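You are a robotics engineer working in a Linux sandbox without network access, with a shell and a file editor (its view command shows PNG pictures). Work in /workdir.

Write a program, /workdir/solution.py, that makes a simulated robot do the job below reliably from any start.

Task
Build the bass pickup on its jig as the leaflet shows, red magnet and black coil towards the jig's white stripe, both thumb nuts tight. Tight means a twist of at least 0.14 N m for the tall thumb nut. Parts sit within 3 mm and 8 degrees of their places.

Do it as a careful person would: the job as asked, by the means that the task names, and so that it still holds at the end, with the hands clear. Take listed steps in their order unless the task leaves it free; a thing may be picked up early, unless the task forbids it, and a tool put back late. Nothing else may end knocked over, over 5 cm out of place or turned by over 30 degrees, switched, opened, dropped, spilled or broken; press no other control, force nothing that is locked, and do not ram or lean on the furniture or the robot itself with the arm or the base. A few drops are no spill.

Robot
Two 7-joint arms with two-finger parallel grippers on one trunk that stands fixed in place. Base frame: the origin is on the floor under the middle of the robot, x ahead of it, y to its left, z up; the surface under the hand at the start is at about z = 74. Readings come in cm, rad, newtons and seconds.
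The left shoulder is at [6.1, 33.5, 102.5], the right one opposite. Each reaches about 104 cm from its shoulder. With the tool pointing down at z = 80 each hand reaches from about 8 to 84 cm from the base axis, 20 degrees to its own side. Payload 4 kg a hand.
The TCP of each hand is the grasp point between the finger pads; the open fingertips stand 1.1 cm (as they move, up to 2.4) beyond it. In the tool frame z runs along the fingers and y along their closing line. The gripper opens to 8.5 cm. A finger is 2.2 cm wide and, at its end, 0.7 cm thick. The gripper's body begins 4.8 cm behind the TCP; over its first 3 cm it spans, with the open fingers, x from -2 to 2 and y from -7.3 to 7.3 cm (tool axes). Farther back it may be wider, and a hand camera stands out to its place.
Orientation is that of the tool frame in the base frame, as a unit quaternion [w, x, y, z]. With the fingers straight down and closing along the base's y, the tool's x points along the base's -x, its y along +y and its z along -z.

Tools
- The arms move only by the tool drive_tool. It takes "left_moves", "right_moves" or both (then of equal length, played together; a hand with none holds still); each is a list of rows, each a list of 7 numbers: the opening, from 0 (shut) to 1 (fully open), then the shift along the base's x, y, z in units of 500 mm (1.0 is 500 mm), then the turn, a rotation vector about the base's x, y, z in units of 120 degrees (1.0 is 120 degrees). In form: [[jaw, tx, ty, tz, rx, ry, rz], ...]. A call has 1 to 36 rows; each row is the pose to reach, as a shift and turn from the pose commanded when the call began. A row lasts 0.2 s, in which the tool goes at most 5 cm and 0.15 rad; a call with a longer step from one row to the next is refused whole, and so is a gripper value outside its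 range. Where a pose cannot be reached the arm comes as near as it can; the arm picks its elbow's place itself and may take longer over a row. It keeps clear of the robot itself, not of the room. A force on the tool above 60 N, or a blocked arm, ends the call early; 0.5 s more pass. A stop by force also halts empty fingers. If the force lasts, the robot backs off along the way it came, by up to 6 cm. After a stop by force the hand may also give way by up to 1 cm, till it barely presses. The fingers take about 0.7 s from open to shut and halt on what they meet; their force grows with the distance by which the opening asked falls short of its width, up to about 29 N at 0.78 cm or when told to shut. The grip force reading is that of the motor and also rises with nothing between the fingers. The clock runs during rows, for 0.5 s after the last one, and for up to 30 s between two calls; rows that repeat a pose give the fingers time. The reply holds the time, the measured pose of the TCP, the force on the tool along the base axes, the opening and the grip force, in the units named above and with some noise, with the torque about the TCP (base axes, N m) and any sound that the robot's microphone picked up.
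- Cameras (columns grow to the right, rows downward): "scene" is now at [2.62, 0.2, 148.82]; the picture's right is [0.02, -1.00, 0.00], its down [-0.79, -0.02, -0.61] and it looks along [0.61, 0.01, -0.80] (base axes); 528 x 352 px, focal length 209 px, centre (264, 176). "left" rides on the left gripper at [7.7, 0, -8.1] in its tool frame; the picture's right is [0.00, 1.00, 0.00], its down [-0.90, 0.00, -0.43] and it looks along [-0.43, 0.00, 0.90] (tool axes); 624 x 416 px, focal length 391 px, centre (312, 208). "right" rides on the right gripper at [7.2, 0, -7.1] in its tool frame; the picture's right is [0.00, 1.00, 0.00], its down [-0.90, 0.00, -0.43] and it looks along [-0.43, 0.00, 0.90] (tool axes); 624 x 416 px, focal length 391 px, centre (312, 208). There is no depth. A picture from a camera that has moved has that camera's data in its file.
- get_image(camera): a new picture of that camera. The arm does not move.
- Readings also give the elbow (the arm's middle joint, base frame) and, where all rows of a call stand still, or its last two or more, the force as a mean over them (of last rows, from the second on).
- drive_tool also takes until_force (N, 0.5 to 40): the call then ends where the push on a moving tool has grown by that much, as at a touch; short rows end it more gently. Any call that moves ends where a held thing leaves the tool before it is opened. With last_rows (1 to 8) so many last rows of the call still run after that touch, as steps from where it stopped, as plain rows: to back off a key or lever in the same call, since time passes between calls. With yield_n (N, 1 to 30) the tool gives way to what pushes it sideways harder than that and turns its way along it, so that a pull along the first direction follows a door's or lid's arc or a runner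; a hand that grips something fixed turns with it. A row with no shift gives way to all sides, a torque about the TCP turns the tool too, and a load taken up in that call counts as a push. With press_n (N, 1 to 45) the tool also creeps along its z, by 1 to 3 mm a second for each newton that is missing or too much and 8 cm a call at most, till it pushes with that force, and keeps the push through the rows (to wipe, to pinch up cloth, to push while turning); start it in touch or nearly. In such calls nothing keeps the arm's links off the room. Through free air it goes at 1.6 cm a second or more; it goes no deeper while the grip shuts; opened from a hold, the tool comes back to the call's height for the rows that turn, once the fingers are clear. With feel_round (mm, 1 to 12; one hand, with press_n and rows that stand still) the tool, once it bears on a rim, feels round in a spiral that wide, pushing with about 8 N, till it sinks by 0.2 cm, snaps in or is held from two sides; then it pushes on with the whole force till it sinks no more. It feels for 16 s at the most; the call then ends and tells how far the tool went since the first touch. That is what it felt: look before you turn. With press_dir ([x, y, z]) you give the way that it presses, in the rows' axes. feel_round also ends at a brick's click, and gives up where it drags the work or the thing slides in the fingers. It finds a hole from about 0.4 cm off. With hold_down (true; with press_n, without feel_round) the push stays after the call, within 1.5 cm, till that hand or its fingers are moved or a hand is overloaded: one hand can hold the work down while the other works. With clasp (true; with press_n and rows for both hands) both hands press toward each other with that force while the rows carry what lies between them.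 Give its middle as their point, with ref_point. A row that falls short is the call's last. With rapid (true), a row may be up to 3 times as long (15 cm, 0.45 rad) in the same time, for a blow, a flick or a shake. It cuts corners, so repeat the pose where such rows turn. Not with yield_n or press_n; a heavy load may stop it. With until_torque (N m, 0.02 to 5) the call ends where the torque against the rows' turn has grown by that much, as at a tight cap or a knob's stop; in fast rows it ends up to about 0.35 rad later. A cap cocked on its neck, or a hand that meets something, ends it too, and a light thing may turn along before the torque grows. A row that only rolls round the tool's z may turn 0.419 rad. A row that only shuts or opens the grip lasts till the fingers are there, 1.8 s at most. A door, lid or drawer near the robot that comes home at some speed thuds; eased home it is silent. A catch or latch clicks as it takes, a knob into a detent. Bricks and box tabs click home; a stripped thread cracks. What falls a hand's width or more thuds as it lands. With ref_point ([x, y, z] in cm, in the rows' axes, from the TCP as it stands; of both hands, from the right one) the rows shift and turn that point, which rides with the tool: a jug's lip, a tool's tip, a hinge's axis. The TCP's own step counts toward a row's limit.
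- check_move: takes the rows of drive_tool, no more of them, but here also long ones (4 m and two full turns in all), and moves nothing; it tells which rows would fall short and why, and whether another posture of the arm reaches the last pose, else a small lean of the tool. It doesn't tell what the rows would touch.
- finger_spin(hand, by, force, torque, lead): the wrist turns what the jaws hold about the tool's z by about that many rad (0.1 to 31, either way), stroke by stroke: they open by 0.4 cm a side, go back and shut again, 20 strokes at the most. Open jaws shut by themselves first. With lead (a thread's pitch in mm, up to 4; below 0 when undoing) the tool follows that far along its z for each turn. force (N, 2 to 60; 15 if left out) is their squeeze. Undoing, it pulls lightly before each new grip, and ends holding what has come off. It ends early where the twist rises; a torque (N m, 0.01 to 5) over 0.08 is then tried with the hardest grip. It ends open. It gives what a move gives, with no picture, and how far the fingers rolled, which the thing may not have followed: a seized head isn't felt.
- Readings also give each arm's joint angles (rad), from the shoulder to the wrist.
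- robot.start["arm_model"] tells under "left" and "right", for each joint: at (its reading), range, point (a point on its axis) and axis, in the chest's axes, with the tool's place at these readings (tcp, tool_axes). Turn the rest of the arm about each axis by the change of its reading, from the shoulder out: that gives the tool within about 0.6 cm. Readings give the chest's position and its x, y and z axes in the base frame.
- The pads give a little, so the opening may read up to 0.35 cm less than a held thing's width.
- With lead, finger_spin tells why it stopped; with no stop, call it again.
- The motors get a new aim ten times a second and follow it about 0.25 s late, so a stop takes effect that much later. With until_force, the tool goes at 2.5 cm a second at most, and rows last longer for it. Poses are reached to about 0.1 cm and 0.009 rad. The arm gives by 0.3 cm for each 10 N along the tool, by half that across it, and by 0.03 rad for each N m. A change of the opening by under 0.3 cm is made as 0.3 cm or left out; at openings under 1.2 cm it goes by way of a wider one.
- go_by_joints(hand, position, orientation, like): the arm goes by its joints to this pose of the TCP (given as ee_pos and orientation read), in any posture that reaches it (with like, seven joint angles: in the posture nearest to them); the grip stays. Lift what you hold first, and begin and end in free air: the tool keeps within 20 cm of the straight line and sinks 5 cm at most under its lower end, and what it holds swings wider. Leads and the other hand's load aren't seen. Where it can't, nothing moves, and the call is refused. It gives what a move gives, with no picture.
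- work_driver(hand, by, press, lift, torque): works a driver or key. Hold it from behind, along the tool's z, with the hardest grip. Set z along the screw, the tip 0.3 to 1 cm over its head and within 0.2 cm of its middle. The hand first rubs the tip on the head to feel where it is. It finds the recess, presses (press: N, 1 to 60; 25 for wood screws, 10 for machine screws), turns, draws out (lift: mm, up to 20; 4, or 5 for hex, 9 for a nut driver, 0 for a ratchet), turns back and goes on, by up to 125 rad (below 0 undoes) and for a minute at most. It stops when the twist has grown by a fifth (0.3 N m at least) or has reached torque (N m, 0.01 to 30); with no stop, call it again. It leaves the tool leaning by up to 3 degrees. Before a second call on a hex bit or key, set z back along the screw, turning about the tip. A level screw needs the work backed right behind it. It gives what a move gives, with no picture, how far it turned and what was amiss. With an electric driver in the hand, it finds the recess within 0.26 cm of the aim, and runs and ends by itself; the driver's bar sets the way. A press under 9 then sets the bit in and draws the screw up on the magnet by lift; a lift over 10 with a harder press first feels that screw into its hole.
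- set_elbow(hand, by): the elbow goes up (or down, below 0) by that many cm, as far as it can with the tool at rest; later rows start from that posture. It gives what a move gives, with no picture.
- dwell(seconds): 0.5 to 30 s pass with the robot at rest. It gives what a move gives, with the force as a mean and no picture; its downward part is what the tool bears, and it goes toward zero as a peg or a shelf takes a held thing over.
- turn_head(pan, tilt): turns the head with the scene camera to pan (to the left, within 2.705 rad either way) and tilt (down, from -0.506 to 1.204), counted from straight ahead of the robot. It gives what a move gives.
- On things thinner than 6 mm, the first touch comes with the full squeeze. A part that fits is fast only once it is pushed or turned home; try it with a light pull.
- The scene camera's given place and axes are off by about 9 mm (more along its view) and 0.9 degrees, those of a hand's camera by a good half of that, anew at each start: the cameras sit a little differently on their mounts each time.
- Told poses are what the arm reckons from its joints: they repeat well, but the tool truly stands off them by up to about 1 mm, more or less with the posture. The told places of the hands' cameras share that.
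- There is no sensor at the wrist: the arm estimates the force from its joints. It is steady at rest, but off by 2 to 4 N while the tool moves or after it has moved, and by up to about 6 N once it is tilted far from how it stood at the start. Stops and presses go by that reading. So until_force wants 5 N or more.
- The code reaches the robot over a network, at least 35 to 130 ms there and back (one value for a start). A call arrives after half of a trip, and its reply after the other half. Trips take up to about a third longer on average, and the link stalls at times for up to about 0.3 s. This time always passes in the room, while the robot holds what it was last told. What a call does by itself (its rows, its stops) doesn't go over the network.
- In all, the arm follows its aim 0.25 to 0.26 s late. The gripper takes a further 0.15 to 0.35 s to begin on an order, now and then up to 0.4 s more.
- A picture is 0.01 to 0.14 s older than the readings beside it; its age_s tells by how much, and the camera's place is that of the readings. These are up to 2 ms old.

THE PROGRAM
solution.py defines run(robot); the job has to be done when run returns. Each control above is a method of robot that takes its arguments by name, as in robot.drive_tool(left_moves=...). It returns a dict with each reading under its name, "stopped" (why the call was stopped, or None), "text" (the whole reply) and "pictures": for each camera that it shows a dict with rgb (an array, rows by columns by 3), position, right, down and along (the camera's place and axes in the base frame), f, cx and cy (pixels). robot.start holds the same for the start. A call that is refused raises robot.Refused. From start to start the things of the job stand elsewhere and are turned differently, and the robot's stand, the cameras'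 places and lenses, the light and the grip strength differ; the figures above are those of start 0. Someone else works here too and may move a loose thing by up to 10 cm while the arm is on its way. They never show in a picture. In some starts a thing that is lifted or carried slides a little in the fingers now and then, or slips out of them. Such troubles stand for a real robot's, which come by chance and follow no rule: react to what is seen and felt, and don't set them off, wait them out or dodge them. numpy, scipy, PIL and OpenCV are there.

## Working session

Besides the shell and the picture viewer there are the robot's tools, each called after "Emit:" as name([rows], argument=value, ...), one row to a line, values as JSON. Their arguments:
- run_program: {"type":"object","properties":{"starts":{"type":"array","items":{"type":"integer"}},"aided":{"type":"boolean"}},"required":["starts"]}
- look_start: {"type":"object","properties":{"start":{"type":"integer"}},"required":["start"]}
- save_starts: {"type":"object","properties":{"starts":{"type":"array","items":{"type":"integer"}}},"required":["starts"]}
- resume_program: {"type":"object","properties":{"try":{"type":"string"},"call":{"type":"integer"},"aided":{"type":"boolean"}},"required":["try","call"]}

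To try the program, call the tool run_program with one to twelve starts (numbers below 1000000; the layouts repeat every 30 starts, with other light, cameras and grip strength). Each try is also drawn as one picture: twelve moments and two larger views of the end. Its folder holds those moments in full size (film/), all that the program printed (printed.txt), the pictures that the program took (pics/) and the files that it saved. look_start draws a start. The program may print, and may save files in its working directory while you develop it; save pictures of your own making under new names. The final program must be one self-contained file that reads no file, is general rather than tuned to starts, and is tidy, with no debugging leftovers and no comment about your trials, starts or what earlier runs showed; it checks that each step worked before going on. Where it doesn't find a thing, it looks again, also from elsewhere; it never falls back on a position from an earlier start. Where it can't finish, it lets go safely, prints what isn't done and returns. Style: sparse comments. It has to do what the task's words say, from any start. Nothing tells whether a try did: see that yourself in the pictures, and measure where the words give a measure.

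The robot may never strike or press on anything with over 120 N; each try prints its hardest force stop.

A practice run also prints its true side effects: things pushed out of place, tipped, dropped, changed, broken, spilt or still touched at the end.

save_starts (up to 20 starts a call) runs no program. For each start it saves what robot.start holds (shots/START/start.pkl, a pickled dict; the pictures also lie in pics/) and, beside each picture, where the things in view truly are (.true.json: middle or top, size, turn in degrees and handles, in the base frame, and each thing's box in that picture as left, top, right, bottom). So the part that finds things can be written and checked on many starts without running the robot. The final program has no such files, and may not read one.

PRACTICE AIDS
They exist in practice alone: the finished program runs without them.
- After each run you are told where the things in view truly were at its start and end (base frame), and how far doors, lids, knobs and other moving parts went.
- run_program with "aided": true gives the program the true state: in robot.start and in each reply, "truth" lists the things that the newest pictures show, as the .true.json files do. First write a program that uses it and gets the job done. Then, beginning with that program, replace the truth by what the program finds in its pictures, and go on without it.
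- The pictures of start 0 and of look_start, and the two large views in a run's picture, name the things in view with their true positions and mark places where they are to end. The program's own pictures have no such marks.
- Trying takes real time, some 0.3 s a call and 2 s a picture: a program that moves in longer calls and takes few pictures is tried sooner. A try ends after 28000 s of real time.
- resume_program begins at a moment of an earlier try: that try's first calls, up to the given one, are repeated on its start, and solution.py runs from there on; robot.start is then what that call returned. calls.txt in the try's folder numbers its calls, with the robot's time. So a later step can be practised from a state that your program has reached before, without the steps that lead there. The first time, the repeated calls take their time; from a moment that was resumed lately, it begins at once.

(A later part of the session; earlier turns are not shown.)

```bash
cd /workdir/dev; wc -l p*.py harness.py off.py; cat build.sh; cat p1_geom.py p2_fit.py
```

```text
  218 p1_geom.py
  150 p2_fit.py
  130 p3_models.py
  236 p4_hand.py
  145 p5_kinds.py
  135 p6_find.py
  349 p7_plan.py
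  468 p8_job.py
  118 harness.py
   38 off.py
 1987 total
#!/bin/bash
cd /workdir/dev
cat p1_geom.py p2_fit.py p3_models.py p4_hand.py p5_kinds.py p6_find.py p7_plan.py p8_job.py "$@" > ../solution.py
cd ..; python3 -c "import solution" && rm -rf __pycache__
"""Builds the bass pickup on its jig. Lengths are in cm, poses are 4 x 4 matrices."""
import bisect
import collections
import contextlib
import functools
import itertools
import re

import cv2
import numpy as np
from scipy import fft, ndimage, optimize
from scipy.spatial.transform import Rotation

X, Y, Z = np.eye(3)
SIDES = ("left", "right")


def log(*words, **more):
    pass


# ---------------------------------------------------------------- geometry

def unit(v):
    v = np.asarray(v, float)
    return v / (np.linalg.norm(v, axis=-1, keepdims=True) + 1e-12)


def turn(vector):
    return cv2.Rodrigues(np.asarray(vector, float))[0]


def turn_of(rotation):
    return Rotation.from_matrix(rotation[:3, :3]).as_rotvec()


def pose(position=(0, 0, 0), rotation=None):
    t = np.eye(4)
    t[:3, 3] = position
    if rotation is not None:
        t[:3, :3] = rotation
    return t


def flat(x, y, z, yaw=0.0):
    return pose((x, y, z), turn(yaw * Z))


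def inv(t):
    return pose(-t[:3, :3].T @ t[:3, 3], t[:3, :3].T)


def apply(t, points):
    return np.asarray(points, float) @ t[:3, :3].T + t[:3, 3]


def shifted(t, by):
    return pose(t[:3, 3] + by, t[:3, :3])


def nudged(t, step):
    """The pose moved by step[:3] and turned about its own origin by step[3:]."""
    return pose(t[:3, 3] + step[:3], turn(step[3:]) @ t[:3, :3])


def difference(a, b):
    """The step that takes b to a."""
    return np.r_[a[:3, 3] - b[:3, 3], turn_of(a[:3, :3] @ b[:3, :3].T)]


def yaw_of(t):
    return np.arctan2(t[1, 0], t[0, 0])


def wrap(angle, period=2 * np.pi):
    return (angle + period / 2) % period - period / 2


def angle_between(a, b):
    return np.arccos(np.clip(unit(a) @ unit(b), -1, 1))


def frame(z_axis, x_hint):
    z = unit(z_axis)
    y = unit(np.cross(z, x_hint))
    return np.column_stack([np.cross(y, z), y, z])


def spread(length, step):
    count = max(1, int(length / step + 0.513))
    return (np.arange(count) + 0.5) / count


def outline(length, width, radius, step):
    """Points round a rectangle with rounded corners, and their tangents."""
    points, tangents = [], []
    half = np.array([length / 2 - radius, width / 2 - radius, 0])
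    for k, sign in enumerate([(1, 1, 0), (-1, 1, 0), (-1, -1, 0), (1, -1, 0)]):
        corner = half * sign
        if radius > 0.1:
            for a in (k + spread(max(radius * np.pi / 2, 2 * step), step)) * np.pi / 2:
                points.append(corner + radius * np.array([np.cos(a), np.sin(a), 0]))
                tangents.append([-np.sin(a), np.cos(a), 0])
        out, along = (Y, -X, -Y, X)[k], (-X, -Y, X, Y)[k]
        run = 2 * half[k % 2]
        if run > 0.05:
            for s in spread(run, step):
                points.append(corner + radius * out + s * run * along)
                tangents.append(along)
    return np.array(points), np.array(tangents, float)


class Shape:
    """A rigid thing: the edges that a camera sees, and convex solids."""

    def __init__(self, step=0.3):
        self.step = step
        self.points, self.tangents = np.zeros((0, 3)), np.zeros((0, 3))
        self.rods = []
        self.solids = []

    def edge(self, points, tangents):
        self.points = np.vstack([self.points, points])
        self.tangents = np.vstack([self.tangents, np.broadcast_to(tangents, np.shape(points))])
        return self

    def line(self, a, b):
        a, b = np.array(a, float), np.array(b, float)
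        return self.edge(a + spread(np.linalg.norm(b - a), self.step)[:, None] * (b - a), unit(b - a))

    def rim(self, length, width, radius, z, at=(0, 0)):
        points, tangents = outline(length, width, radius, self.step * (0.6 if length < 2.5 else 1))
        return self.edge(points + (*at, z), tangents)

    def ring(self, diameter, z, at=(0, 0)):
        return self.rim(diameter, diameter, diameter / 2, z, at)

    def solid(self, length, width, radius, low, high, at=(0, 0)):
        a = np.arange(0, 16, 1 if radius > 0.3 else 2 if radius > 0.1 else 4) * np.pi / 8
        normals = np.column_stack([np.cos(a), np.sin(a), 0 * a])
        reach = np.abs(normals) @ (length / 2 - radius, width / 2 - radius, 0) + radius + normals @ (*at, 0)
        centre = np.array([*at, (low + high) / 2])
        self.solids.append((np.vstack([normals, Z, -Z]), np.r_[reach, high, -low], centre,
                            np.linalg.norm([length, width, high - low]) / 2))
        return self

    def block(self, length, width, radius, low, high, at=(0, 0)):
        self.solid(length, width, radius, low, high, at)
        self.rim(length, width, radius, low, at).rim(length, width, radius, high, at)
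        if radius <= 0.1 and high - low > 0.5:
            for sx, sy in itertools.product((-0.5, 0.5), repeat=2):
                x, y = at[0] + sx * length, at[1] + sy * width
                self.line((x, y, low), (x, y, high))
        return self

    def rod(self, diameter, low, high, at=(0, 0)):
        heights = low + (high - low) * spread(high - low, self.step * 0.6)
        self.rods.append((flat(*at, 0), diameter / 2, heights))
        return self.solid(diameter, diameter, diameter / 2, low, high, at)

    def add(self, other, t, edges=True):
        r = t[:3, :3]
        if edges:
            self.edge(apply(t, other.points), other.tangents @ r.T)
            self.rods += [(t @ place, radius, heights) for place, radius, heights in other.rods]
        self.solids += [(n @ r.T, d + n @ r.T @ t[:3, 3], apply(t, c), size) for n, d, c, size in other.solids]
        return self

    def grown(self, by):
        s = Shape()
        s.solids = [(normals, reach + by, centre, size + max(by, 0)) for normals, reach, centre, size in self.solids]
        return s

    def edges(self, eye):
        """Edge points and tangents, with the outlines that rods have from this eye."""
        points, tangents = [self.points], [self.tangents]
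        for place, radius, heights in self.rods:
            e = apply(inv(place), eye)
            half = np.arccos(min(1.0, radius / (np.hypot(e[0], e[1]) + 1e-9)))
            for a in np.arctan2(e[1], e[0]) + np.array([-half, half]):
                points.append(apply(place, heights[:, None] * Z + radius * np.array([np.cos(a), np.sin(a), 0])))
                tangents.append(np.tile(place[:3, 2], (len(heights), 1)))
        return np.vstack(points), np.vstack(tangents)

    def hides(self, points, eye, grow=-0.025):
        """Which of the points lie behind a solid, seen from the eye."""
        hidden = np.zeros(len(points), bool)
        rays = eye - points
        ways = unit(rays)
        for normals, reach, centre, size in self.solids:
            near = np.flatnonzero(np.linalg.norm(np.cross(ways, eye - centre), axis=1) < size + abs(grow))
            if not len(near):
                continue
            room, rate = reach + grow - points[near] @ normals.T, rays[near] @ normals.T
            s = room / np.where(np.abs(rate) < 1e-9, 1e-9, rate)
            enter = np.where(rate <= -1e-9, s, 0).max(1).clip(0)
            leave = np.where(rate > -1e-9, s, 1).min(1).clip(None, 1)
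            hidden[near] |= enter < leave
        return hidden

    def heights(self, points, floor):
        """The top of the solids over each point, or the floor."""
        best = np.full(len(points), float(floor))
        for normals, reach, _, _ in self.solids:
            room, up = reach - points[:, :2] @ normals[:, :2].T, normals[:, 2] > 1e-3
            top = (room[:, up] / normals[up, 2]).min(1)
            best = np.where((top[:, None] * normals[:, 2] < room + 0.005).all(1), np.maximum(best, top), best)
        return best

    def distance(self, points, within=3.0):
        """How far each point is from the solids, below 0 inside them."""
        best = np.full(len(points), within)
        middle = points.mean(0)
        radius = np.linalg.norm(points - middle, axis=1).max()
        for normals, reach, centre, size in self.solids:
            if np.linalg.norm(centre - middle) < radius + size + within:
                best = np.minimum(best, (points @ normals.T - reach).max(1))
        return best


# ---------------------------------------------------------------- fitting shapes to pictures

class View:
    """One picture of a hand's camera. The camera's mount belongs to the hand and is refined there."""

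    def __init__(self, hand, picture, tool, gap):
        self.hand, self.tool, self.gap = hand, tool, gap
        self.rgb = np.ascontiguousarray(picture["rgb"])
        self.f, self.centre = picture["f"], np.array([picture["cx"], picture["cy"]]) - 0.5
        self.size = np.array(self.rgb.shape[1::-1])
        self.fingers = fingers(gap)
        self._slopes = self._open = None
        sample = self.rgb[:300:4, ::4].reshape(-1, 3) + 1.0
        self.greys = sample[(np.abs(np.log(sample[:, 0] / sample[:, 2])) < 0.26) & (np.abs(sample[:, 1] - 125) < 80)]
        self.light = np.median(self.greys[:, 1]) if len(self.greys) > 500 else 150.0

    @property
    def camera(self):
        return self.tool @ self.hand.mount

    def pixels(self, points):
        c = apply(inv(self.camera), points)
        return self.f * c[..., :2] / np.maximum(c[..., 2:], 0.1) + self.centre

    def rays(self, pixels):
        p = (np.asarray(pixels, float) - self.centre) / self.f
        return np.concatenate([p, np.ones_like(p[..., :1])], -1) @ self.camera[:3, :3].T

    def on_plane(self, pixels, z):
        eye, rays = self.camera[:3, 3], self.rays(pixels)
        return eye + rays * (z - eye[2]) / np.minimum(rays[..., 2:], -1e-3)

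    def shows(self, points, margin=4, grow=0.08):
        uv = self.pixels(points)
        inside = ((uv > margin) & (uv < self.size - 1 - margin)).all(1)
        local, eye = apply(inv(self.tool), points), self.hand.mount[:3, 3]
        return inside & ~self.fingers.hides(local, eye, grow)

    def redraw(self, points, blur=0.0):
        """The colours at a grid of points, and as a fourth channel whether they are in sight."""
        if self._open is None:
            self._open = np.full(self.rgb.shape[:2], 255, np.uint8)
            for length, width, low, high, at in finger_boxes(self.gap):
                corners = itertools.product(at[0] + np.array([-0.5, 0.5]) * (length + 0.2),
                                            at[1] + np.array([-0.5, 0.5]) * (width + 0.2), (low, high + 0.1))
                hull = cv2.convexHull(self.pixels(apply(self.tool, list(corners))).astype(np.int32))
                cv2.fillConvexPoly(self._open, hull, 0)
        image = np.dstack([self.rgb, self._open]).astype(np.float32)
        if blur > 0.3:
            image = cv2.GaussianBlur(image, (0, 0), blur)
        return cv2.remap(image, self.pixels(points).astype(np.float32), None, cv2.INTER_LINEAR)

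    def tones(self, rgb):
        """Brightness, redness and yellowness against the table."""
        level = np.log((rgb[..., :3] + 3) / (self.hand.grey + 3))
        return rgb[..., 1] / self.light, level[..., 0] - level[..., 1], level[..., 1] - level[..., 2]

    def slopes(self):
        if self._slopes is None:
            image = cv2.GaussianBlur(self.rgb.astype(np.float32), (0, 0), 0.6)
            light = cv2.GaussianBlur(image.max(2), (0, 0), 3)[..., None] + 40
            self._slopes = [(cv2.Scharr(image, -1, *d) / (32 * light)).astype(np.float16) for d in ((1, 0), (0, 1))]
        return self._slopes

    def profile(self, uv, normal, reach):
        """The strength of edges that cross each normal, at whole pixels within reach."""
        steps = np.arange(-reach - 1, reach + 2)
        at = uv[:, None] + steps[:, None] * normal[:, None]
        low = np.maximum(at.min((0, 1)).astype(int) - 1, 0)
        high = np.maximum(at.max((0, 1)).astype(int) + 3, low + 2)
        at = (at - low).astype(np.float32)
        gx, gy = (cv2.remap(g[low[1]:high[1], low[0]:high[0]].astype(np.float32), at, None, cv2.INTER_LINEAR)
                  for g in self.slopes())
        nx, ny = normal[:, 0, None, None], normal[:, 1, None, None]
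        across, along = np.linalg.norm(gx * nx + gy * ny, axis=2), np.linalg.norm(gy * nx - gx * ny, axis=2)
        return across, along


def edge_samples(view, shape, t, screen=None):
    """The visible edge points of a shape at pose t, and their normals in the picture."""
    eye = view.camera[:3, 3]
    local_eye = apply(inv(t), eye)
    local, tangents = shape.edges(local_eye)
    points = apply(t, local)
    uv = view.pixels(points)
    run = (view.pixels(points + 0.01 * tangents @ t[:3, :3].T) - uv) * np.linalg.norm(points - eye, axis=1)[:, None]
    front = ~shape.hides(local, local_eye) & (np.linalg.norm(run, axis=1) > 0.002 * view.f)
    keep = front & view.shows(points)
    if screen is not None and keep.any():
        keep[keep] = ~screen.hides(points[keep], eye, 0.03)
    normal = unit(run[keep])[:, ::-1] * (1, -1)
    return points[keep], uv[keep], normal, keep.sum() / max(front.sum(), 1)


def match_edges(view, uv, normal, sigma):
    """For each sample the offset to its likely edge, and the belief that it has one."""
    reach = int(np.ceil(2.5 * sigma + 1))
    across, along = view.profile(uv, normal, reach)
    a, b, c = across[:, :-2], across[:, 1:-1], across[:, 2:]
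    peak = (b > a) & (b >= c)
    offset = np.arange(-reach, reach + 1) + np.where(peak, 0.5 * (a - c) / np.minimum(a - 2 * b + c, -1e-9), 0)
    strength = np.maximum(b - 1.2 * along[:, 1:-1] - 0.008, 0) * peak
    weight = strength / (strength + 0.03) * np.exp(-0.5 * (offset / sigma) ** 2)
    total = weight.sum(1)
    return (weight * offset).sum(1) / (total + 1e-9), total / (total + 0.15), weight.max(1)


def pixel_gradient(view, points, normal):
    """How each sample moves along its normal, in pixels, as its point moves in the room."""
    camera = view.camera
    c = apply(inv(camera), points)
    g = np.column_stack([normal, -(normal * c[:, :2]).sum(1) / c[:, 2]]) * view.f / c[:, 2:]
    return g @ camera[:3, :3].T


class Fit:
    def __init__(self, t, score, seen, covariance):
        self.pose, self.score, self.seen, self.covariance = t, score, seen, covariance


COARSE, MEDIUM, FINE = (9, 7, 5, 4, 3, 2, 1.5, 1, 1, 0.8), (4, 3, 2, 1.5, 1, 1, 0.8), (2, 1.5, 1, 0.8, 0.8)


def fit(shape, start, views, doubt, sigmas=MEDIUM, screen=None, prior=None):
    """Moves a shape till its edges lie on those of the views.

    doubt holds the six standard deviations of the prior pose (or is its 6 x 6 covariance).
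    """
    t, prior = start, start if prior is None else prior
    stiffness = np.linalg.inv(doubt) if np.ndim(doubt) == 2 else np.diag(1 / np.square(doubt))
    for sigma in (*sigmas, None):
        h, g = stiffness.copy(), stiffness @ difference(prior, t)
        quality, seen = [], 0.0
        for view in views:
            points, uv, normal, share = edge_samples(view, shape, t, screen)
            if len(points) < 4:
                continue
            offset, belief, best = match_edges(view, uv, normal, sigma or 1.0)
            gradient = pixel_gradient(view, points, normal)
            jacobian = np.hstack([gradient, np.cross(points - t[:3, 3], gradient)])
            weight = belief / (0.8 + 0.5 * (sigma or 1.0)) ** 2
            h += jacobian.T @ (jacobian * weight[:, None])
            g += jacobian.T @ (weight * offset)
            quality.append(best)
            seen += share
        if sigma:
            t = nudged(t, np.linalg.solve(h, g))
    return Fit(t, np.concatenate(quality).mean() if quality else 0.0, seen, np.linalg.inv(h))
```

```bash
cd /workdir/dev; cat p3_models.py p4_hand.py
```

```text
# ---------------------------------------------------------------- the things

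TABLE = 74.0
JIG_HEIGHT, PLATE_THICKNESS, BOARD = 1.2, 0.15, 0.8
BOLT, STUD, POST, ROW, PITCH = 9.7, 6.4, 4.3, 1.15, 1.9
STUD_HEIGHT, POST_HEIGHT, COIL_SEAT, THREAD_START, THREAD_END = 1.87, 3.2, 1.15, 0.88, 0.36
FULL_GAP, RELEASE = 8.5, 0.4


def make_jig():
    """Origin in the middle of the top, the stripe on the side of -y."""
    s = Shape().solid(17, 8, 0, -JIG_HEIGHT, 0).rim(16.9, 7.98, 0, -0.01)
    for y, z in ((-2.72, 0.02), (-4.01, 0.02), (-4.01, -0.86)):
        s.line((-8.05, y, z), (8.05, y, z))
    for k in (-1, 1):
        s.line((k * 8.05, -4.01, 0.02), (k * 8.05, -2.72, 0.02))
        s.rod(0.5, 0, STUD_HEIGHT - 0.3, (k * STUD, 0)).ring(0.31, STUD_HEIGHT, (k * STUD, 0))
        s.solid(2.4, 2.32, 0, -JIG_HEIGHT, -0.8, (k * 9.45, 0)).rim(2.4, 2.32, 0, -0.8, (k * 9.45, 0))
        s.ring(0.87, -0.5, (k * BOLT, 0))
    return s


def make_plate():
    s = Shape().solid(14.4, 5, 0.6, 0, PLATE_THICKNESS).rim(14.4, 5, 0.6, PLATE_THICKNESS)
    for k in (-1, 1):
        s.ring(0.6, PLATE_THICKNESS, (k * STUD, 0))
        for row in (-ROW, ROW):
            s.rod(0.38, PLATE_THICKNESS, POST_HEIGHT - 0.2, (k * POST, row))
    return s


def make_coil():
    s = Shape().solid(9.8, 2.15, 0.95, 0, 1.4).rim(9.8, 2.15, 0.95, 1.4).rim(9.8, 2.15, 0.95, 0.04)
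    for k in (-1, 1):
        s.ring(0.42, 1.4, (k * POST, 0))
    for k in range(4):
        s.ring(0.96, 1.4, ((k - 1.5) * PITCH, 0))
    return s


def make_cover():
    s = Shape().block(10.58, 5, 0, 0, 3.28)
    for k in (-1, 1):
        s.solid(2.1, 1.8, 0.25, 0, 0.18, (k * 6.1, 0)).rim(2.1, 1.8, 0.25, 0.18, (k * 6.1, 0))
        s.ring(0.68, 0.18, (k * STUD, 0))
        for j in range(4):
            s.ring(1.1, 3.28, ((j - 1.5) * PITCH, k * ROW))
    return s


def make_pole():
    return Shape().rod(0.94, 0.08, 2.32).solid(0.8, 0.8, 0.4, 0, 2.4).ring(0.85, 2.4).ring(0.85, 0)


def make_nut():
    s = Shape().rod(0.92, 0, 3.48).rod(1.96, 3.48, 4.58)
    return s.ring(1.9, 4.58).ring(1.9, 3.48).ring(0.9, 0).ring(0.9, 1.82)


def make_magnet():
    return Shape().block(7.4, 1.08, 0, 0, 1.0)


def make_pole_board():
    s = Shape(0.6).solid(17, 23, 0, 0, BOARD).rim(17, 23, 0, BOARD)
    s.solid(16, 7.2, 0, BOARD, 1.7, (0, -7.1)).rim(16, 7.2, 0, 1.7, (0, -7.1))
    for k, y in itertools.product(range(-2, 3), (-5.2, -9.0)):
        s.ring(1.1, 1.7, (3.2 * k, y))
    return s


def make_cover_board():
    s = Shape(0.6).solid(19, 24, 0, 0, BOARD).rim(19, 24, 0, BOARD)
    for x in (-3.55, 3.55):
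        s.solid(0.8, 6, 0, BOARD, 1.5, (x, 1.65)).rim(0.8, 6, 0, 1.5, (x, 1.65))
    return s


def tip(gap):
    """How far the fingertips stand beyond the TCP."""
    return 2.43 - 0.095 * (gap / 2 - 0.5) ** 2


def finger_boxes(gap):
    """Length, width, low, high and middle of the boxes that make up the fingers, in the tool's frame."""
    end, boxes = tip(gap), []
    for k in (-1, 1):
        boxes += [(2.2, 0.7, end - 3.8, end, (0, k * (gap / 2 + 0.35))),
                  (1.6, 0.6, end - 3.8, end - 0.6, (0, k * (gap / 2 + 1.0))),
                  (3.0, 1.5, end - 7, end - 3.5, (0, k * (gap / 2 + 0.7))),
                  (3.2, 2.2, end - 7, end - 4.1, (0, k * (gap / 2 + 2.3)))]
    return boxes


BODY_BOXES = [(4, 14.6, -8.5, -4.8, (0, 0)), (7.8, 8.4, -10.5, -8.2, (0, 0)), (7.8, 7.8, -21, -10.2, (0, 0)),
              (9.4, 9.4, -34, -21, (0, 0)), (2.4, 4.2, -12, -8.2, (-4.4, 0)), (6.8, 4.6, -12.5, -7.6, (7.0, 0)),
              (5, 10, -17.2, -13.5, (6, 0))]


def boxes_shape(boxes):
    s = Shape()
    for length, width, low, high, at in boxes:
        s.solid(length, width, 0, low, high, at)
    return s


def fingers(gap):
    return boxes_shape(finger_boxes(gap))


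def boxes_skin(boxes, step):
    """Points on the faces of boxes."""
    skin = []
    for length, width, low, high, at in boxes:
        size = np.array([length, width, high - low])
        axes = [np.linspace(-0.5, 0.5, int(np.ceil(s / step)) + 1) for s in size]
        grid = np.stack(np.meshgrid(*axes), -1).reshape(-1, 3)
        skin.append(grid[np.abs(grid).max(1) > 0.499] * size + (*at, (low + high) / 2))
    return np.vstack(skin)


@functools.lru_cache(maxsize=None)
def hand_skin(gap):
    """Points on the hand, and the room that each of them wants."""
    boxes = finger_boxes(gap)
    parts = [(boxes_skin(boxes[0:2] + boxes[4:6], 0.35), 0.0), (boxes_skin(boxes[2:4] + boxes[6:8], 0.8), 0.4),
             (boxes_skin(BODY_BOXES, 1.4), 0.7)]
    return np.vstack([points for points, _ in parts]), np.concatenate([np.full(len(p), room) for p, room in parts])


# ---------------------------------------------------------------- arms

class Trouble(Exception):
    """A step did not work out."""


LENS = np.array([7.7, 0, -8.05])
HOME_TURN = np.diag([-1.0, 1.0, -1.0])


def upright(position, yaw, lean=0.0):
    """A tool pose with the fingers down and the camera looking along yaw; lean tips the fingers that way."""
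    return pose(position, turn(yaw * Z) @ turn(-lean * Y) @ HOME_TURN)


def between(a, b, shift=3.5, angle=0.13, way=None):
    """Poses from a (left out) to b. way is the turn about the vertical that is to be part of it."""
    if way is None:
        way = 0.0
    rest = turn_of(b[:3, :3] @ (turn(way * Z) @ a[:3, :3]).T)
    line = b[:3, 3] - a[:3, 3]
    count = int(max(1, np.ceil(np.linalg.norm(line) / shift), np.ceil((abs(way) + np.linalg.norm(rest)) / angle)))
    own = (turn(way * Z) @ a[:3, :3]).T @ rest
    return [pose(a[:3, 3] + s * line, turn(s * way * Z) @ a[:3, :3] @ turn(s * own))
            for s in np.arange(1, count + 1) / count]


class Arm:
    """The kinematics of one arm."""

    def __init__(self, model, chest):
        self.rest = np.array(model["at"])
        self.limits = np.array(model["range"])
        self.points = apply(chest, model["point"])
        self.axes = unit(np.array(model["axis"]) @ chest[:3, :3].T)
        tool = Rotation.from_matrix(np.array(model["tool_axes"]).T).as_matrix()
        self.tool = chest @ pose(model["tcp"], tool)
        self.shoulder, self.wrist = self.points[1], apply(inv(self.tool), self.points[5])
        self.span = np.linalg.norm(np.diff(self.points[[1, 3, 5]], axis=0), axis=1).sum()

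    def forward(self, q):
        """The tool's pose, its Jacobian and a point on each joint."""
        r, p = np.eye(3), np.zeros(3)
        points, axes = np.empty((7, 3)), np.empty((7, 3))
        for i in range(7):
            points[i], axes[i] = r @ self.points[i] + p, r @ self.axes[i]
            r = r @ turn(self.axes[i] * (q[i] - self.rest[i]))
            p = points[i] - r @ self.points[i]
        t = pose(p, r) @ self.tool
        return t, np.vstack([np.cross(axes, t[:3, 3] - points).T / 30, axes.T]), points

    def reach(self, target, q, free=slice(None), rounds=25):
        q = np.array(q, float)
        for _ in range(rounds):
            t, jacobian, _ = self.forward(q)
            error = np.r_[(target[:3, 3] - t[:3, 3]) / 30, cv2.Rodrigues(target[:3, :3] @ t[:3, :3].T)[0].ravel()]
            if np.abs(error).max() < 2e-3:
                return q
            j = jacobian[:, free]
            step = j.T @ np.linalg.solve(j @ j.T + 1e-3 * np.eye(6), error)
            q[free] += step * min(1, 0.7 / np.abs(step).max())
        return None

    def margin(self, q):
        """How far the joints are from their stops and from a stretched elbow or wrist."""
        return min((q - self.limits[:, 0]).min(), (self.limits[:, 1] - q).min(), abs(q[5]) - 0.1, q[3] - 0.15)

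    def posture(self, target):
        """Joint angles for a tool pose with the elbow high, and their cost; None if out of reach."""
        if np.linalg.norm(apply(target, self.wrist) - self.shoulder) > self.span:
            return None
        q = self.rest.copy()
        q[[1, 2, 3, 4, 5]] = 0.7, 0, 1.4, 0, 1.0
        arm, aim = self.forward(q)[0][:3, 3] - self.points[0], target[:3, 3] - self.points[0]
        q[0] += self.axes[0, 2] * wrap(np.arctan2(aim[1], aim[0]) - np.arctan2(arm[1], arm[0]))
        t, jacobian, _ = self.forward(q)
        own = t[:3, :3].T @ target[:3, :3]
        q[6] += np.sign(jacobian[3:, 6] @ t[:3, 2]) * np.arctan2(own[1, 0] - own[0, 1], own[0, 0] + own[1, 1])
        best = None
        for swivel in (0, 0.5, -0.5, 1.0, -1.0):
            if best is not None and best[1] <= 0.5 * swivel ** 2:
                break
            q[2] = swivel
            found = self.reach(target, q, [0, 1, 3, 4, 5, 6])
            if found is None:
                if swivel == 0 and np.linalg.norm(aim) > 70:
                    break
                continue
            if swivel == 0:
                q = found.copy()
            if found[5] < 0:
                found[[4, 5, 6]] = found[4] + np.pi, -found[5], found[6] + np.pi
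            found = wrap(found)
            margin = self.margin(found)
            cost = 0.5 * swivel ** 2 + 12 * max(0, 0.45 - margin) ** 2
            if margin > 0.1 and found[1] > -0.3 and abs(found[4]) < 2.3 and (best is None or cost < best[1]):
                best = found, cost
        return best

    def follow(self, q, path):
        """The joint angles along a path, as far as it can be followed."""
        postures = []
        for t in path:
            q = self.reach(t, q, rounds=8)
            if q is None or self.margin(q) < 0.02:
                break
            postures.append(q)
        return postures


class Hand:
    def __init__(self, robot, side):
        self.robot, self.side = robot, side
        self.sign = 1 if side == "left" else -1
        start = robot.start
        self.arm = Arm(start["arm_model"][side], pose(start["chest position"], np.array(start["chest axes"]).T))
        self.reading = {}
        self.note(start)
        self.told_turn = self.tool[:3, :3].T @ self.camera_turn(start["pictures"][side])
        self.nominal = pose(LENS, self.told_turn)
        self.mount = self.nominal.copy()
        self.jaw, self.load = 1.0, None
        self.grey = np.full(3, 150.0)

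    @staticmethod
    def camera_turn(picture):
        return Rotation.from_matrix(np.column_stack([picture[k] for k in ("right", "down", "along")])).as_matrix()

    def note(self, reply):
        self.reading.update({k[len(self.side) + 1:]: v for k, v in reply.items() if k.startswith(self.side + "_")})
        w, x, y, z = self.reading["orientation"]
        self.tool = pose(self.reading["ee_pos"], Rotation.from_quat([x, y, z, w]).as_matrix())
        self.joints, self.gap = np.array(self.reading["joint angles"]), self.reading["finger_gap"]
        self.stopped, self.text = reply.get("stopped"), reply.get("text", "")

    def drive(self, path, gap=None, rest=0, **options):
        """Follows the poses and stays at the last for some rows. False if the move was cut short."""
        if gap is not None:
            self.jaw = float(np.clip(gap / FULL_GAP, 0, 1))
        origin, path = self.tool, list(path) + [path[-1]] * rest
        while path:
            steps = []
            while path and len(steps) < 36 and np.linalg.norm(difference(path[0], origin)[3:]) < 2.9:
                last = path.pop(0)
                steps.append(difference(last, origin))
            rows = [[self.jaw, *(s[:3] / 50).tolist(), *(s[3:] / np.radians(120)).tolist()] for s in steps]
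            self.note(self.robot.drive_tool(**{self.side + "_moves": rows}, **options))
            if self.stopped:
                return False
            origin = last
        return True

    def move(self, target, gap=None, rest=2, shift=3.5, **options):
        return self.drive(between(self.tool, target, shift), gap, rest, **options)

    def grip(self, gap):
        self.drive([self.tool], gap)

    def near(self, target, shift=0.4, angle=0.04):
        error = difference(target, self.tool)
        return np.linalg.norm(error[:3]) < shift and np.linalg.norm(error[3:]) < angle

    def swing(self, target, joints):
        x, y, z, w = Rotation.from_matrix(target[:3, :3]).as_quat().tolist()
        try:
            self.note(self.robot.go_by_joints(hand=self.side, position=target[:3, 3].tolist(),
                                              orientation=[w, x, y, z], like=joints.tolist()))
        except self.robot.Refused as refusal:
            raise Trouble(f"the {self.side} arm cannot change its posture: {refusal}") from None

    def route(self, target, free):
        """The lowest free path up, across and down, and the joints at its end; None if there is none to follow."""
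        quaternion = Rotation.from_matrix(target[:3, :3] @ self.tool[:3, :3].T).as_quat()
        way = wrap(2 * np.arctan2(quaternion[2], quaternion[3]))
        for angle in (way, way - np.sign(way) * 2 * np.pi):
            for lift in (None, 0, 1.5, 3, 5, 8, 12):
                height = 0 if lift is None else max(self.tool[2, 3], target[2, 3]) + lift
                up, over = (shifted(t, max(0, height - t[2, 3]) * Z) for t in (self.tool, target))
                if not all(free(t) for t in [up] + between(up, over, 1.8, 0.15, angle)):
                    continue
                rise = between(self.tool, up, 2.5) if up[2, 3] > self.tool[2, 3] + 0.1 else []
                sink = between(over, target, 2.0) if over[2, 3] > target[2, 3] + 0.1 else []
                path = rise + between(up, over, 3.5 if self.load is None else 1.5, way=angle) + sink
                postures = self.arm.follow(self.joints, path)
                if len(postures) == len(path):
                    return path, postures[-1]
                break
        return None

    def travel(self, target, free, gap=None):
        """Takes the tool to a pose through the poses that count as free. A lost load ends the move."""
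        goal = self.arm.posture(target)
        if goal is None:
            raise Trouble(f"the {self.side} arm cannot reach {target[:3, 3].round()}")
        route = self.route(target, free)
        if route is not None and np.abs(route[1] - goal[0]).max() < 1.0:
            self.carry(route[0], gap)
            if self.near(target):
                return
        log("via clearing", self.side, self.load is not None, route is not None and np.abs(route[1] - goal[0]).max(), self.stopped, difference(target, self.tool))
        middle = (self.tool[:3, 3] + target[:3, 3]) / 2
        clearing = np.array([np.clip(middle[0], 42, 52), np.clip(middle[1] * self.sign, -5, 25) * self.sign, TABLE + 19])
        for leg in (pose(clearing, self.tool[:3, :3]), pose(clearing, target[:3, :3]), target):
            route = self.route(leg, free)
            posture = self.arm.posture(leg)
            if leg is not target and self.near(pose(clearing, self.tool[:3, :3]), 3) and posture is not None:
                if route is None or np.abs(route[1] - posture[0]).max() > 0.5:
                    self.swing(leg, posture[0])
                    continue
            if route is None:
                raise Trouble(f"the {self.side} arm finds no way to {target[:3, 3].round()}")
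            self.carry(route[0], gap)
        if not self.near(target, 0.6, 0.06):
            raise Trouble(f"the {self.side} arm fell short of {target[:3, 3].round()}")

    def holding(self):
        return self.load is not None and self.gap > self.load.width - 0.45

    def carry(self, path, gap=None, **options):
        self.drive(path, gap, rest=2, **options)
        if self.load is not None and not self.holding():
            log("slip", self.stopped, self.gap, self.tool[:3, 3])
            raise Trouble(f"the {self.load.thing.kind.name} slipped out of the fingers")

    def look(self):
        picture = self.robot.get_image(camera=self.side)["pictures"][self.side]
        tool = pose(self.tool[:3, 3], self.camera_turn(picture) @ self.told_turn.T)
        return View(self, picture, tool, self.gap)

    def aimed(self, point, distance, yaw, slant):
        """The tool pose from which the camera sees a point in mid-picture, looking along yaw and slant off plumb."""
        lean = slant - np.arccos(self.nominal[2, 2])
        camera = upright((0, 0, 0), yaw, lean) @ self.nominal
        return upright(point - distance * camera[:3, 2] - camera[:3, 3], yaw, lean)
```

```bash
cd /workdir/dev; cat p5_kinds.py p6_find.py
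```

```text
# ---------------------------------------------------------------- how the parts lie and are held

class Hold:
    """A tool pose in the frame of a lie."""

    def __init__(self, width, level, low, along, lean, yaw, cost):
        self.width, self.lean, self.cost = width, lean, cost
        tool = upright((0, 0, 0), 0, lean)
        pad = apply(tool, [(x, 0, tip(width) - z) for x in np.linspace(-1.1, 1.1, 23) for z in np.linspace(0, 3.7, 38)])
        rise = low - pad[:, 2].min()
        touching = pad[np.argsort(np.abs(pad[:, 2] + rise - level))[:12]]
        self.tool = flat(along, 0, rise, yaw) @ shifted(tool, -touching[:, 0].mean() * X)


def holds(width, level, lows, alongs, leans=(0, 10, -10, 20, -20, 30, -30), yaws=(0,)):
    """Holds that press at the height level, with the fingertips down to one of the lows; the first are preferred."""
    found = []
    for (rank, low), along, lean, yaw in itertools.product(enumerate(lows), alongs, leans, yaws):
        cost = 0.6 * rank + 0.25 * abs(abs(along) - abs(alongs[0])) + 0.05 * abs(abs(lean) - abs(leans[0]))
        found.append(Hold(width, level, low, along, np.radians(lean), yaw, cost))
    return sorted(found, key=lambda hold: hold.cost)


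class Lie:
    """A way in which a part rests, in a level frame on its support. rest is the upright part's pose in it."""

    def __init__(self, shape, spins, top, holds=(), turning_holds=(), rest=np.eye(4), rolls=False, other_holds=()):
        self.shape = Shape().add(shape, rest)
        self.twins = [flat(0, 0, 0, 2 * np.pi * k / spins) for k in range(spins)]
        self.holds, self.turning_holds, self.other_holds = list(holds), list(turning_holds), list(other_holds)
        self.top, self.rest, self.rolls = top, rest, rolls
        self.outline, tangents = self.shape.edges(1000 * Z)
        self.radius = np.linalg.norm(self.outline[:, :2], axis=1).max()
        seen = ~self.shape.hides(self.outline, 1000 * Z) & (np.abs(tangents[:, 2]) < 0.7)
        seen &= np.abs(self.outline[:, 2] - top) < 0.7
        self.plan, self.plan_normals = self.outline[seen], np.arctan2(tangents[seen, 0], -tangents[seen, 1])
        across = np.arange(-9, 9.1, 0.15 if self.radius < 4 else 0.4)
        grid = np.stack(np.meshgrid(across, across, [top - 0.1]), -1).reshape(-1, 3)
        depth = -self.shape.distance(grid)
        self.face = grid[depth > 0.6 * min(depth.max(), 0.4)] + 0.1 * Z
        self.sole = self.face * (1, 1, 0)
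        self.sole[:, 2] = -Shape().add(self.shape, np.diag([1, 1, -1, 1])).heights(self.face, -top)
        self.middle = np.average(self.face, 0, top - self.sole[:, 2] + 0.01)


class Kind:
    """entry is the height over its seat at which a part first meets the work; drop, from how high it may be let go.

    colour tests the brightness, redness and yellowness of its face against those of the table.
    """

    def __init__(self, name, colour, lies, count=1, entry=0.0, drop=0.0, falls_home=0.0):
        self.name, self.colour, self.lies, self.upright = name, colour, lies, lies[0]
        self.count, self.entry, self.drop, self.falls_home = count, entry, drop, falls_home


class Thing:
    def __init__(self, kind, lie, t, score=1.0):
        self.kind, self.lie, self.pose, self.score = kind, lie, t, score
        self.seat = None

    @property
    def position(self):
        return self.pose[:3, 3]

    @property
    def outline(self):
        return apply(self.pose, self.lie.outline)


class Seat:
    """The place of one part in the work."""

    def __init__(self, kind, base, t):
        self.kind, self.base, self.pose = kind, base, t
        self.thing, self.tries = None, 0

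    @property
    def position(self):
        return self.pose[:3, 3]

    def fill(self, thing, t):
        self.thing, thing.seat = thing, self
        thing.lie, thing.pose = self.kind.upright, flat(*t[:2, 3], self.position[2], yaw_of(t))

    def goals(self):
        ways = 8 if self.kind is NUT else 2
        return [(0.0, self.pose @ flat(0, 0, 0, 2 * np.pi * k / ways)) for k in range(ways)]


def wooden(light, red, yellow):
    return (red > 0.06) & (red < 0.34) & (yellow > 0.1) & (yellow < 0.5)


def covered(light, red, yellow):
    rough = cv2.morphologyEx(np.log(light + 0.1), cv2.MORPH_GRADIENT, np.ones((5, 5))) > 0.22
    return rough | (np.abs(light - 0.84) > 0.49) | (np.abs(red) > 0.12) | (np.abs(yellow) > 0.13)


def brassy(light, red, yellow):
    return (yellow > 0.38) & (red < 0.5) & (yellow > 1.6 * red)


def neutral(red, yellow):
    return (np.abs(red) < 0.16) & (np.abs(yellow) < 0.16)


def dark(light, red, yellow):
    return neutral(red, yellow) & (light < 1.3)


ALONG = (0, 1.2, -1.2, 2.4, -2.4)
MAGNET_LIES = [Lie(make_magnet(), 2, 1.0, holds(1.08, 0.8, (0.4, 0.2, 0.55), ALONG)),
               Lie(make_magnet(), 2, 1.08, holds(1.0, 0.8, (0.3, 0.55), ALONG),
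                   holds(7.4, 0.6, (0.12,), (0,), (-50, -54), (-np.pi / 2,)), pose((0, 0.5, 0.54), turn(np.pi / 2 * X)))]
COIL_LIES = [Lie(make_coil(), 2, 1.4, holds(2.15, 1.1, (0.5, 0.8), ALONG))]
POLE_LIES = [Lie(make_pole(), 24, 2.4, holds(0.94, 2.1, (1.5,), (0,), (0, 10, -10, 20, -20))),
             Lie(make_pole(), 2, 0.6, holds(0.94, 0.47, (0.12,), (0, 0.6, -0.6)),
                 holds(0.94, 0.47, (0.1,), (0.55,), (-48, -52)), pose((-1.2, 0, 0.47), turn(np.pi / 2 * Y)), True)]
NUT_LIES = [Lie(make_nut(), 24, 4.58, holds(1.96, 4.1, (3.5,), (0,), (0,))),
            Lie(make_nut(), 1, 0.9, holds(1.96, 1.05, (0.25, 0.6), (1.7, 2.3), yaws=(0, np.pi)),
                holds(1.96, 1.05, (0.2,), (1.7,), (-44, -50, -38)), pose((-2.3, 0, 0.455), turn(1.422 * Y)), True)]

JIG = Kind("jig", lambda light, red, yellow: red > 0.12, [Lie(make_jig(), 1, 0.0)])
BOARDS = (make_pole_board(), make_cover_board())
PLATE = Kind("base plate", lambda light, red, yellow: brassy(light, red, yellow) | (light > 1.4),
             [Lie(make_plate(), 2, 0.15, holds(2.68, 2.0, (0.6, 1.3), (POST, -POST)))], entry=STUD_HEIGHT, drop=0.3, falls_home=0.6)
RED = Kind("red magnet", lambda light, red, yellow: (red > 0.47) & (yellow < 0.25), MAGNET_LIES, entry=0.3, drop=0.45)
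BLUE = Kind("blue magnet", lambda light, red, yellow: (red < -0.12) & (yellow < -0.2), MAGNET_LIES, entry=0.3, drop=0.45)
BLACK = Kind("black coil", dark, COIL_LIES, entry=POST_HEIGHT - COIL_SEAT, drop=1.3, falls_home=1.2)
CREAM = Kind("cream coil", lambda light, red, yellow: (light > 1.3) & (yellow < 0.35), COIL_LIES, entry=BLACK.entry, drop=1.3, falls_home=1.2)
POLE = Kind("pole piece", lambda light, red, yellow: neutral(red, yellow) & (light > 0.85), POLE_LIES, 8, 1.4, 0.7, 0.8)
COVER = Kind("cover", dark, [Lie(make_cover(), 2, 3.28, holds(5.0, 2.4, (1.2, 2.0), ALONG))], entry=2.4, drop=0.3, falls_home=0.55)
NUT = Kind("thumb nut", brassy, NUT_LIES, 2, STUD_HEIGHT - THREAD_START, 0.2, 0.3)
PARTS = (PLATE, COVER, BLACK, CREAM, RED, BLUE, NUT, POLE)

# Each part in the leaflet's order, the thing that takes it, and its place on the jig.
LEAFLET = [(PLATE, JIG, (0, 0, 0)),
           (RED, PLATE, (0, -ROW, PLATE_THICKNESS)), (BLUE, PLATE, (0, ROW, PLATE_THICKNESS)),
           (BLACK, PLATE, (0, -ROW, COIL_SEAT)), (CREAM, PLATE, (0, ROW, COIL_SEAT)),
           *((POLE, coil, ((k - 1.5) * PITCH, y, COIL_SEAT)) for coil, y in ((CREAM, ROW), (BLACK, -ROW)) for k in range(4)),
           (COVER, JIG, (0, 0, PLATE_THICKNESS)),
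           (NUT, JIG, (-STUD, 0, THREAD_START)), (NUT, JIG, (STUD, 0, THREAD_START))]


# ---------------------------------------------------------------- finding things

SCALE = 7.0


class Chart:
    """A view redrawn as seen from straight above on a level plane, with its edges by direction."""

    def __init__(self, view, z, middle=None, reach=30.0):
        corners = view.on_plane(np.array([(0, 0), (0, 1), (1, 0), (1, 1)]) * view.size, z)[:, :2]
        middle = view.on_plane(view.centre, z)[:2] if middle is None else middle[:2]
        self.low = np.maximum(corners.min(0), middle - reach)
        size = np.maximum((np.minimum(corners.max(0), middle + reach) - self.low) * SCALE, 2).astype(int)
        self.view, self.z = view, z
        points = self.point(np.stack(np.meshgrid(np.arange(size[0]), np.arange(size[1])), -1))
        shrink = view.f / (view.camera[2, 3] - z) / SCALE
        image = view.redraw(points, 0.4 * shrink)
        self.tones = view.tones(image)
        light = cv2.GaussianBlur(image[..., :3].max(2), (0, 0), 2)[..., None] + 40
        gx, gy = (cv2.Scharr(image[..., :3], -1, *d) / (32 * light) for d in ((1, 0), (0, 1)))
        edges = np.dstack([(gx * gx - gy * gy).sum(2), (2 * gx * gy).sum(2)])
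        strength = np.sqrt(np.linalg.norm(edges, axis=2, keepdims=True)) + 1e-6
        valid = cv2.erode(image[..., 3], np.ones((3, 3), np.uint8))[..., None] > 250
        edges = (valid * edges / (strength ** 2 + 0.045 ** 2)).astype(np.float32)
        self.edges = np.moveaxis(valid * (edges - cv2.GaussianBlur(edges, (0, 0), 3.5)), 2, 0)

    def point(self, cells):
        xy = self.low + cells / SCALE
        return np.concatenate([xy, np.full_like(xy[..., :1], self.z)], -1)


class Ground:
    """All views redrawn on one level grid."""
    CELL = 0.25

    def __init__(self, views, z):
        self.points = np.stack(np.meshgrid(np.arange(32, 100, self.CELL), np.arange(-70, 60, self.CELL), [z]), -1)[:, :, 0]
        images = [view.redraw(self.points, 1.0) for view in views]
        self.tones = [view.tones(image) for view, image in zip(views, images)]
        self.sight = np.array([cv2.erode(image[..., 3], np.ones((5, 5))) > 250 for image in images])

    def patches(self, test, share, allowed=True):
        """(middle, length, width, yaw) of the wide patches that pass a test in this share of the views."""
        passed = (np.array([test(*tones) for tones in self.tones]) & self.sight).sum(0)
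        mask = ((passed > share * self.sight.sum(0)) & allowed).astype(np.uint8)
        mask = ndimage.binary_fill_holes(cv2.morphologyEx(mask, cv2.MORPH_CLOSE, np.ones((4, 4), np.uint8)))
        mask = cv2.morphologyEx(mask.astype(np.uint8), cv2.MORPH_OPEN, cv2.getStructuringElement(cv2.MORPH_ELLIPSE, (15, 15)))
        boxes = map(cv2.minAreaRect, cv2.findContours(mask, cv2.RETR_EXTERNAL, cv2.CHAIN_APPROX_NONE)[0])
        return [(self.points[0, 0, :2] + np.array(middle) * self.CELL, *np.array(size) * self.CELL, np.radians(degrees))
                for middle, size, degrees in boxes]


def scan(charts, lie, count, least, colour=None, yaws=None):
    """For each chart the best (score, chart, point, yaw) at which the outline of a lie fits its edges."""
    if yaws is None:
        period = 2 * np.pi / len(lie.twins)
        yaws = period * spread(period, min(0.36 / lie.radius, 0.26))
    size = np.max([chart.edges.shape[1:] for chart in charts], axis=0)
    size = [fft.next_fast_len(int(max(n, 2 * lie.radius * SCALE) + 8), True) for n in size]
    spectra = fft.rfft2(np.array([np.pad(chart.edges, [(0, 0), *((0, a - b) for a, b in zip(size, chart.edges.shape[1:]))])
                                  for chart in charts]))
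    best = np.full((len(charts), *size), -1, np.float32)
    turned = np.zeros_like(best)
    for yaw in yaws:
        cells = -(lie.plan @ turn(yaw * Z).T)[:, :2] * SCALE
        pattern = np.zeros((2, *size), np.float32)
        for corner, (k, wave) in itertools.product(itertools.product((0, 1), repeat=2), enumerate((np.cos, np.sin))):
            cell = np.floor(cells).astype(int) + corner
            share = np.prod(1 - np.abs(cells - cell), axis=1) / len(cells)
            np.add.at(pattern[k], (cell[:, 1], cell[:, 0]), share * wave(2 * (lie.plan_normals + yaw)))
        pattern = fft.rfft2(pattern)
        for spectrum, top, way in zip(spectra, best, turned):
            score = fft.irfft2(spectrum[0] * pattern[0] + spectrum[1] * pattern[1], size)
            way[score > top] = yaw
            np.maximum(top, score, out=top)
    found = []
    for chart, top, way in zip(charts, best, turned):
        if colour is not None:
            share = cv2.GaussianBlur(colour(*chart.tones).astype(np.float32), (0, 0), SCALE * min(0.15 * lie.radius, 0.3))
            top = top[:share.shape[0], :share.shape[1]] * (share > 0.4)
        rows, columns = np.nonzero((top == cv2.dilate(top, np.ones((11, 11), np.uint8))) & (top > least))
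        for k in np.argsort(-top[rows, columns])[:count]:
            r, c = rows[k], columns[k]
            found.append((top[r, c], chart, chart.point(np.array([c, r], float)), way[r, c]))
    return sorted(found, key=lambda item: -item[0])


def colour_share(thing, views, screen=None):
    """How much of a thing's face has the colour of its kind."""
    face, shares = apply(thing.pose, thing.lie.face), []
    for view in views:
        seen = view.shows(face)
        if screen is not None:
            seen &= ~screen.hides(face, view.camera[:3, 3], 0.03)
        if seen.mean() > 0.25:
            u, v = view.pixels(face[seen]).round().astype(int).T
            shares.append(thing.kind.colour(*view.tones(view.rgb[v, u].astype(float))).mean())
    return np.mean(shares) if shares else 0.0


def turned_doubt(rotation, shifts, turns):
    """The covariance of a pose from standard deviations along the axes of a rotation."""
    axes = np.kron(np.eye(2), rotation[:3, :3])
    return axes @ np.diag(np.square([*shifts, *turns])) @ axes.T


def calibrate(hand, views, jig):
    """Finds how the camera sits on the hand from several views of the jig, and returns the jig's pose."""
    lie = JIG.upright
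    for first in (True, False):
        fits = []
        for view in views:
            start = jig
            if first:
                found = scan([Chart(view, jig[2, 3], jig[:3, 3], 14)], lie, 1, 0.1, yaws=yaw_of(jig) + np.array([-0.025, 0, 0.025]))
                if not found:
                    continue
                start = flat(*found[0][2], found[0][3])
            result = fit(lie.shape, start, [view], (0.5, 0.5, 0.8, 0.03, 0.03, 0.03), COARSE if first else FINE)
            if result.score > 0.25:
                fits.append((view, inv(view.camera) @ result.pose, np.linalg.inv(np.linalg.cholesky(
                    result.covariance + np.diag(np.square([0.02] * 3 + [0.001] * 3))))))
        if len(fits) < 3:
            raise Trouble(f"the {hand.side} camera saw too little of the jig")

        def errors(x):
            mount, t = nudged(hand.nominal, x[:6]), flat(*x[6:])
            return np.concatenate([weight @ difference(view.tool @ mount @ seen, t) for view, seen, weight in fits]
                                  + [x[:3] / 0.6, x[3:6] / 0.01, [(x[8] - TABLE - JIG_HEIGHT) / 0.06]])

        x = optimize.least_squares(errors, np.r_[np.zeros(6), jig[:3, 3], yaw_of(jig)], loss="soft_l1", f_scale=2).x
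        hand.mount, jig = nudged(hand.nominal, x[:6]), flat(*x[6:])
    return jig
```

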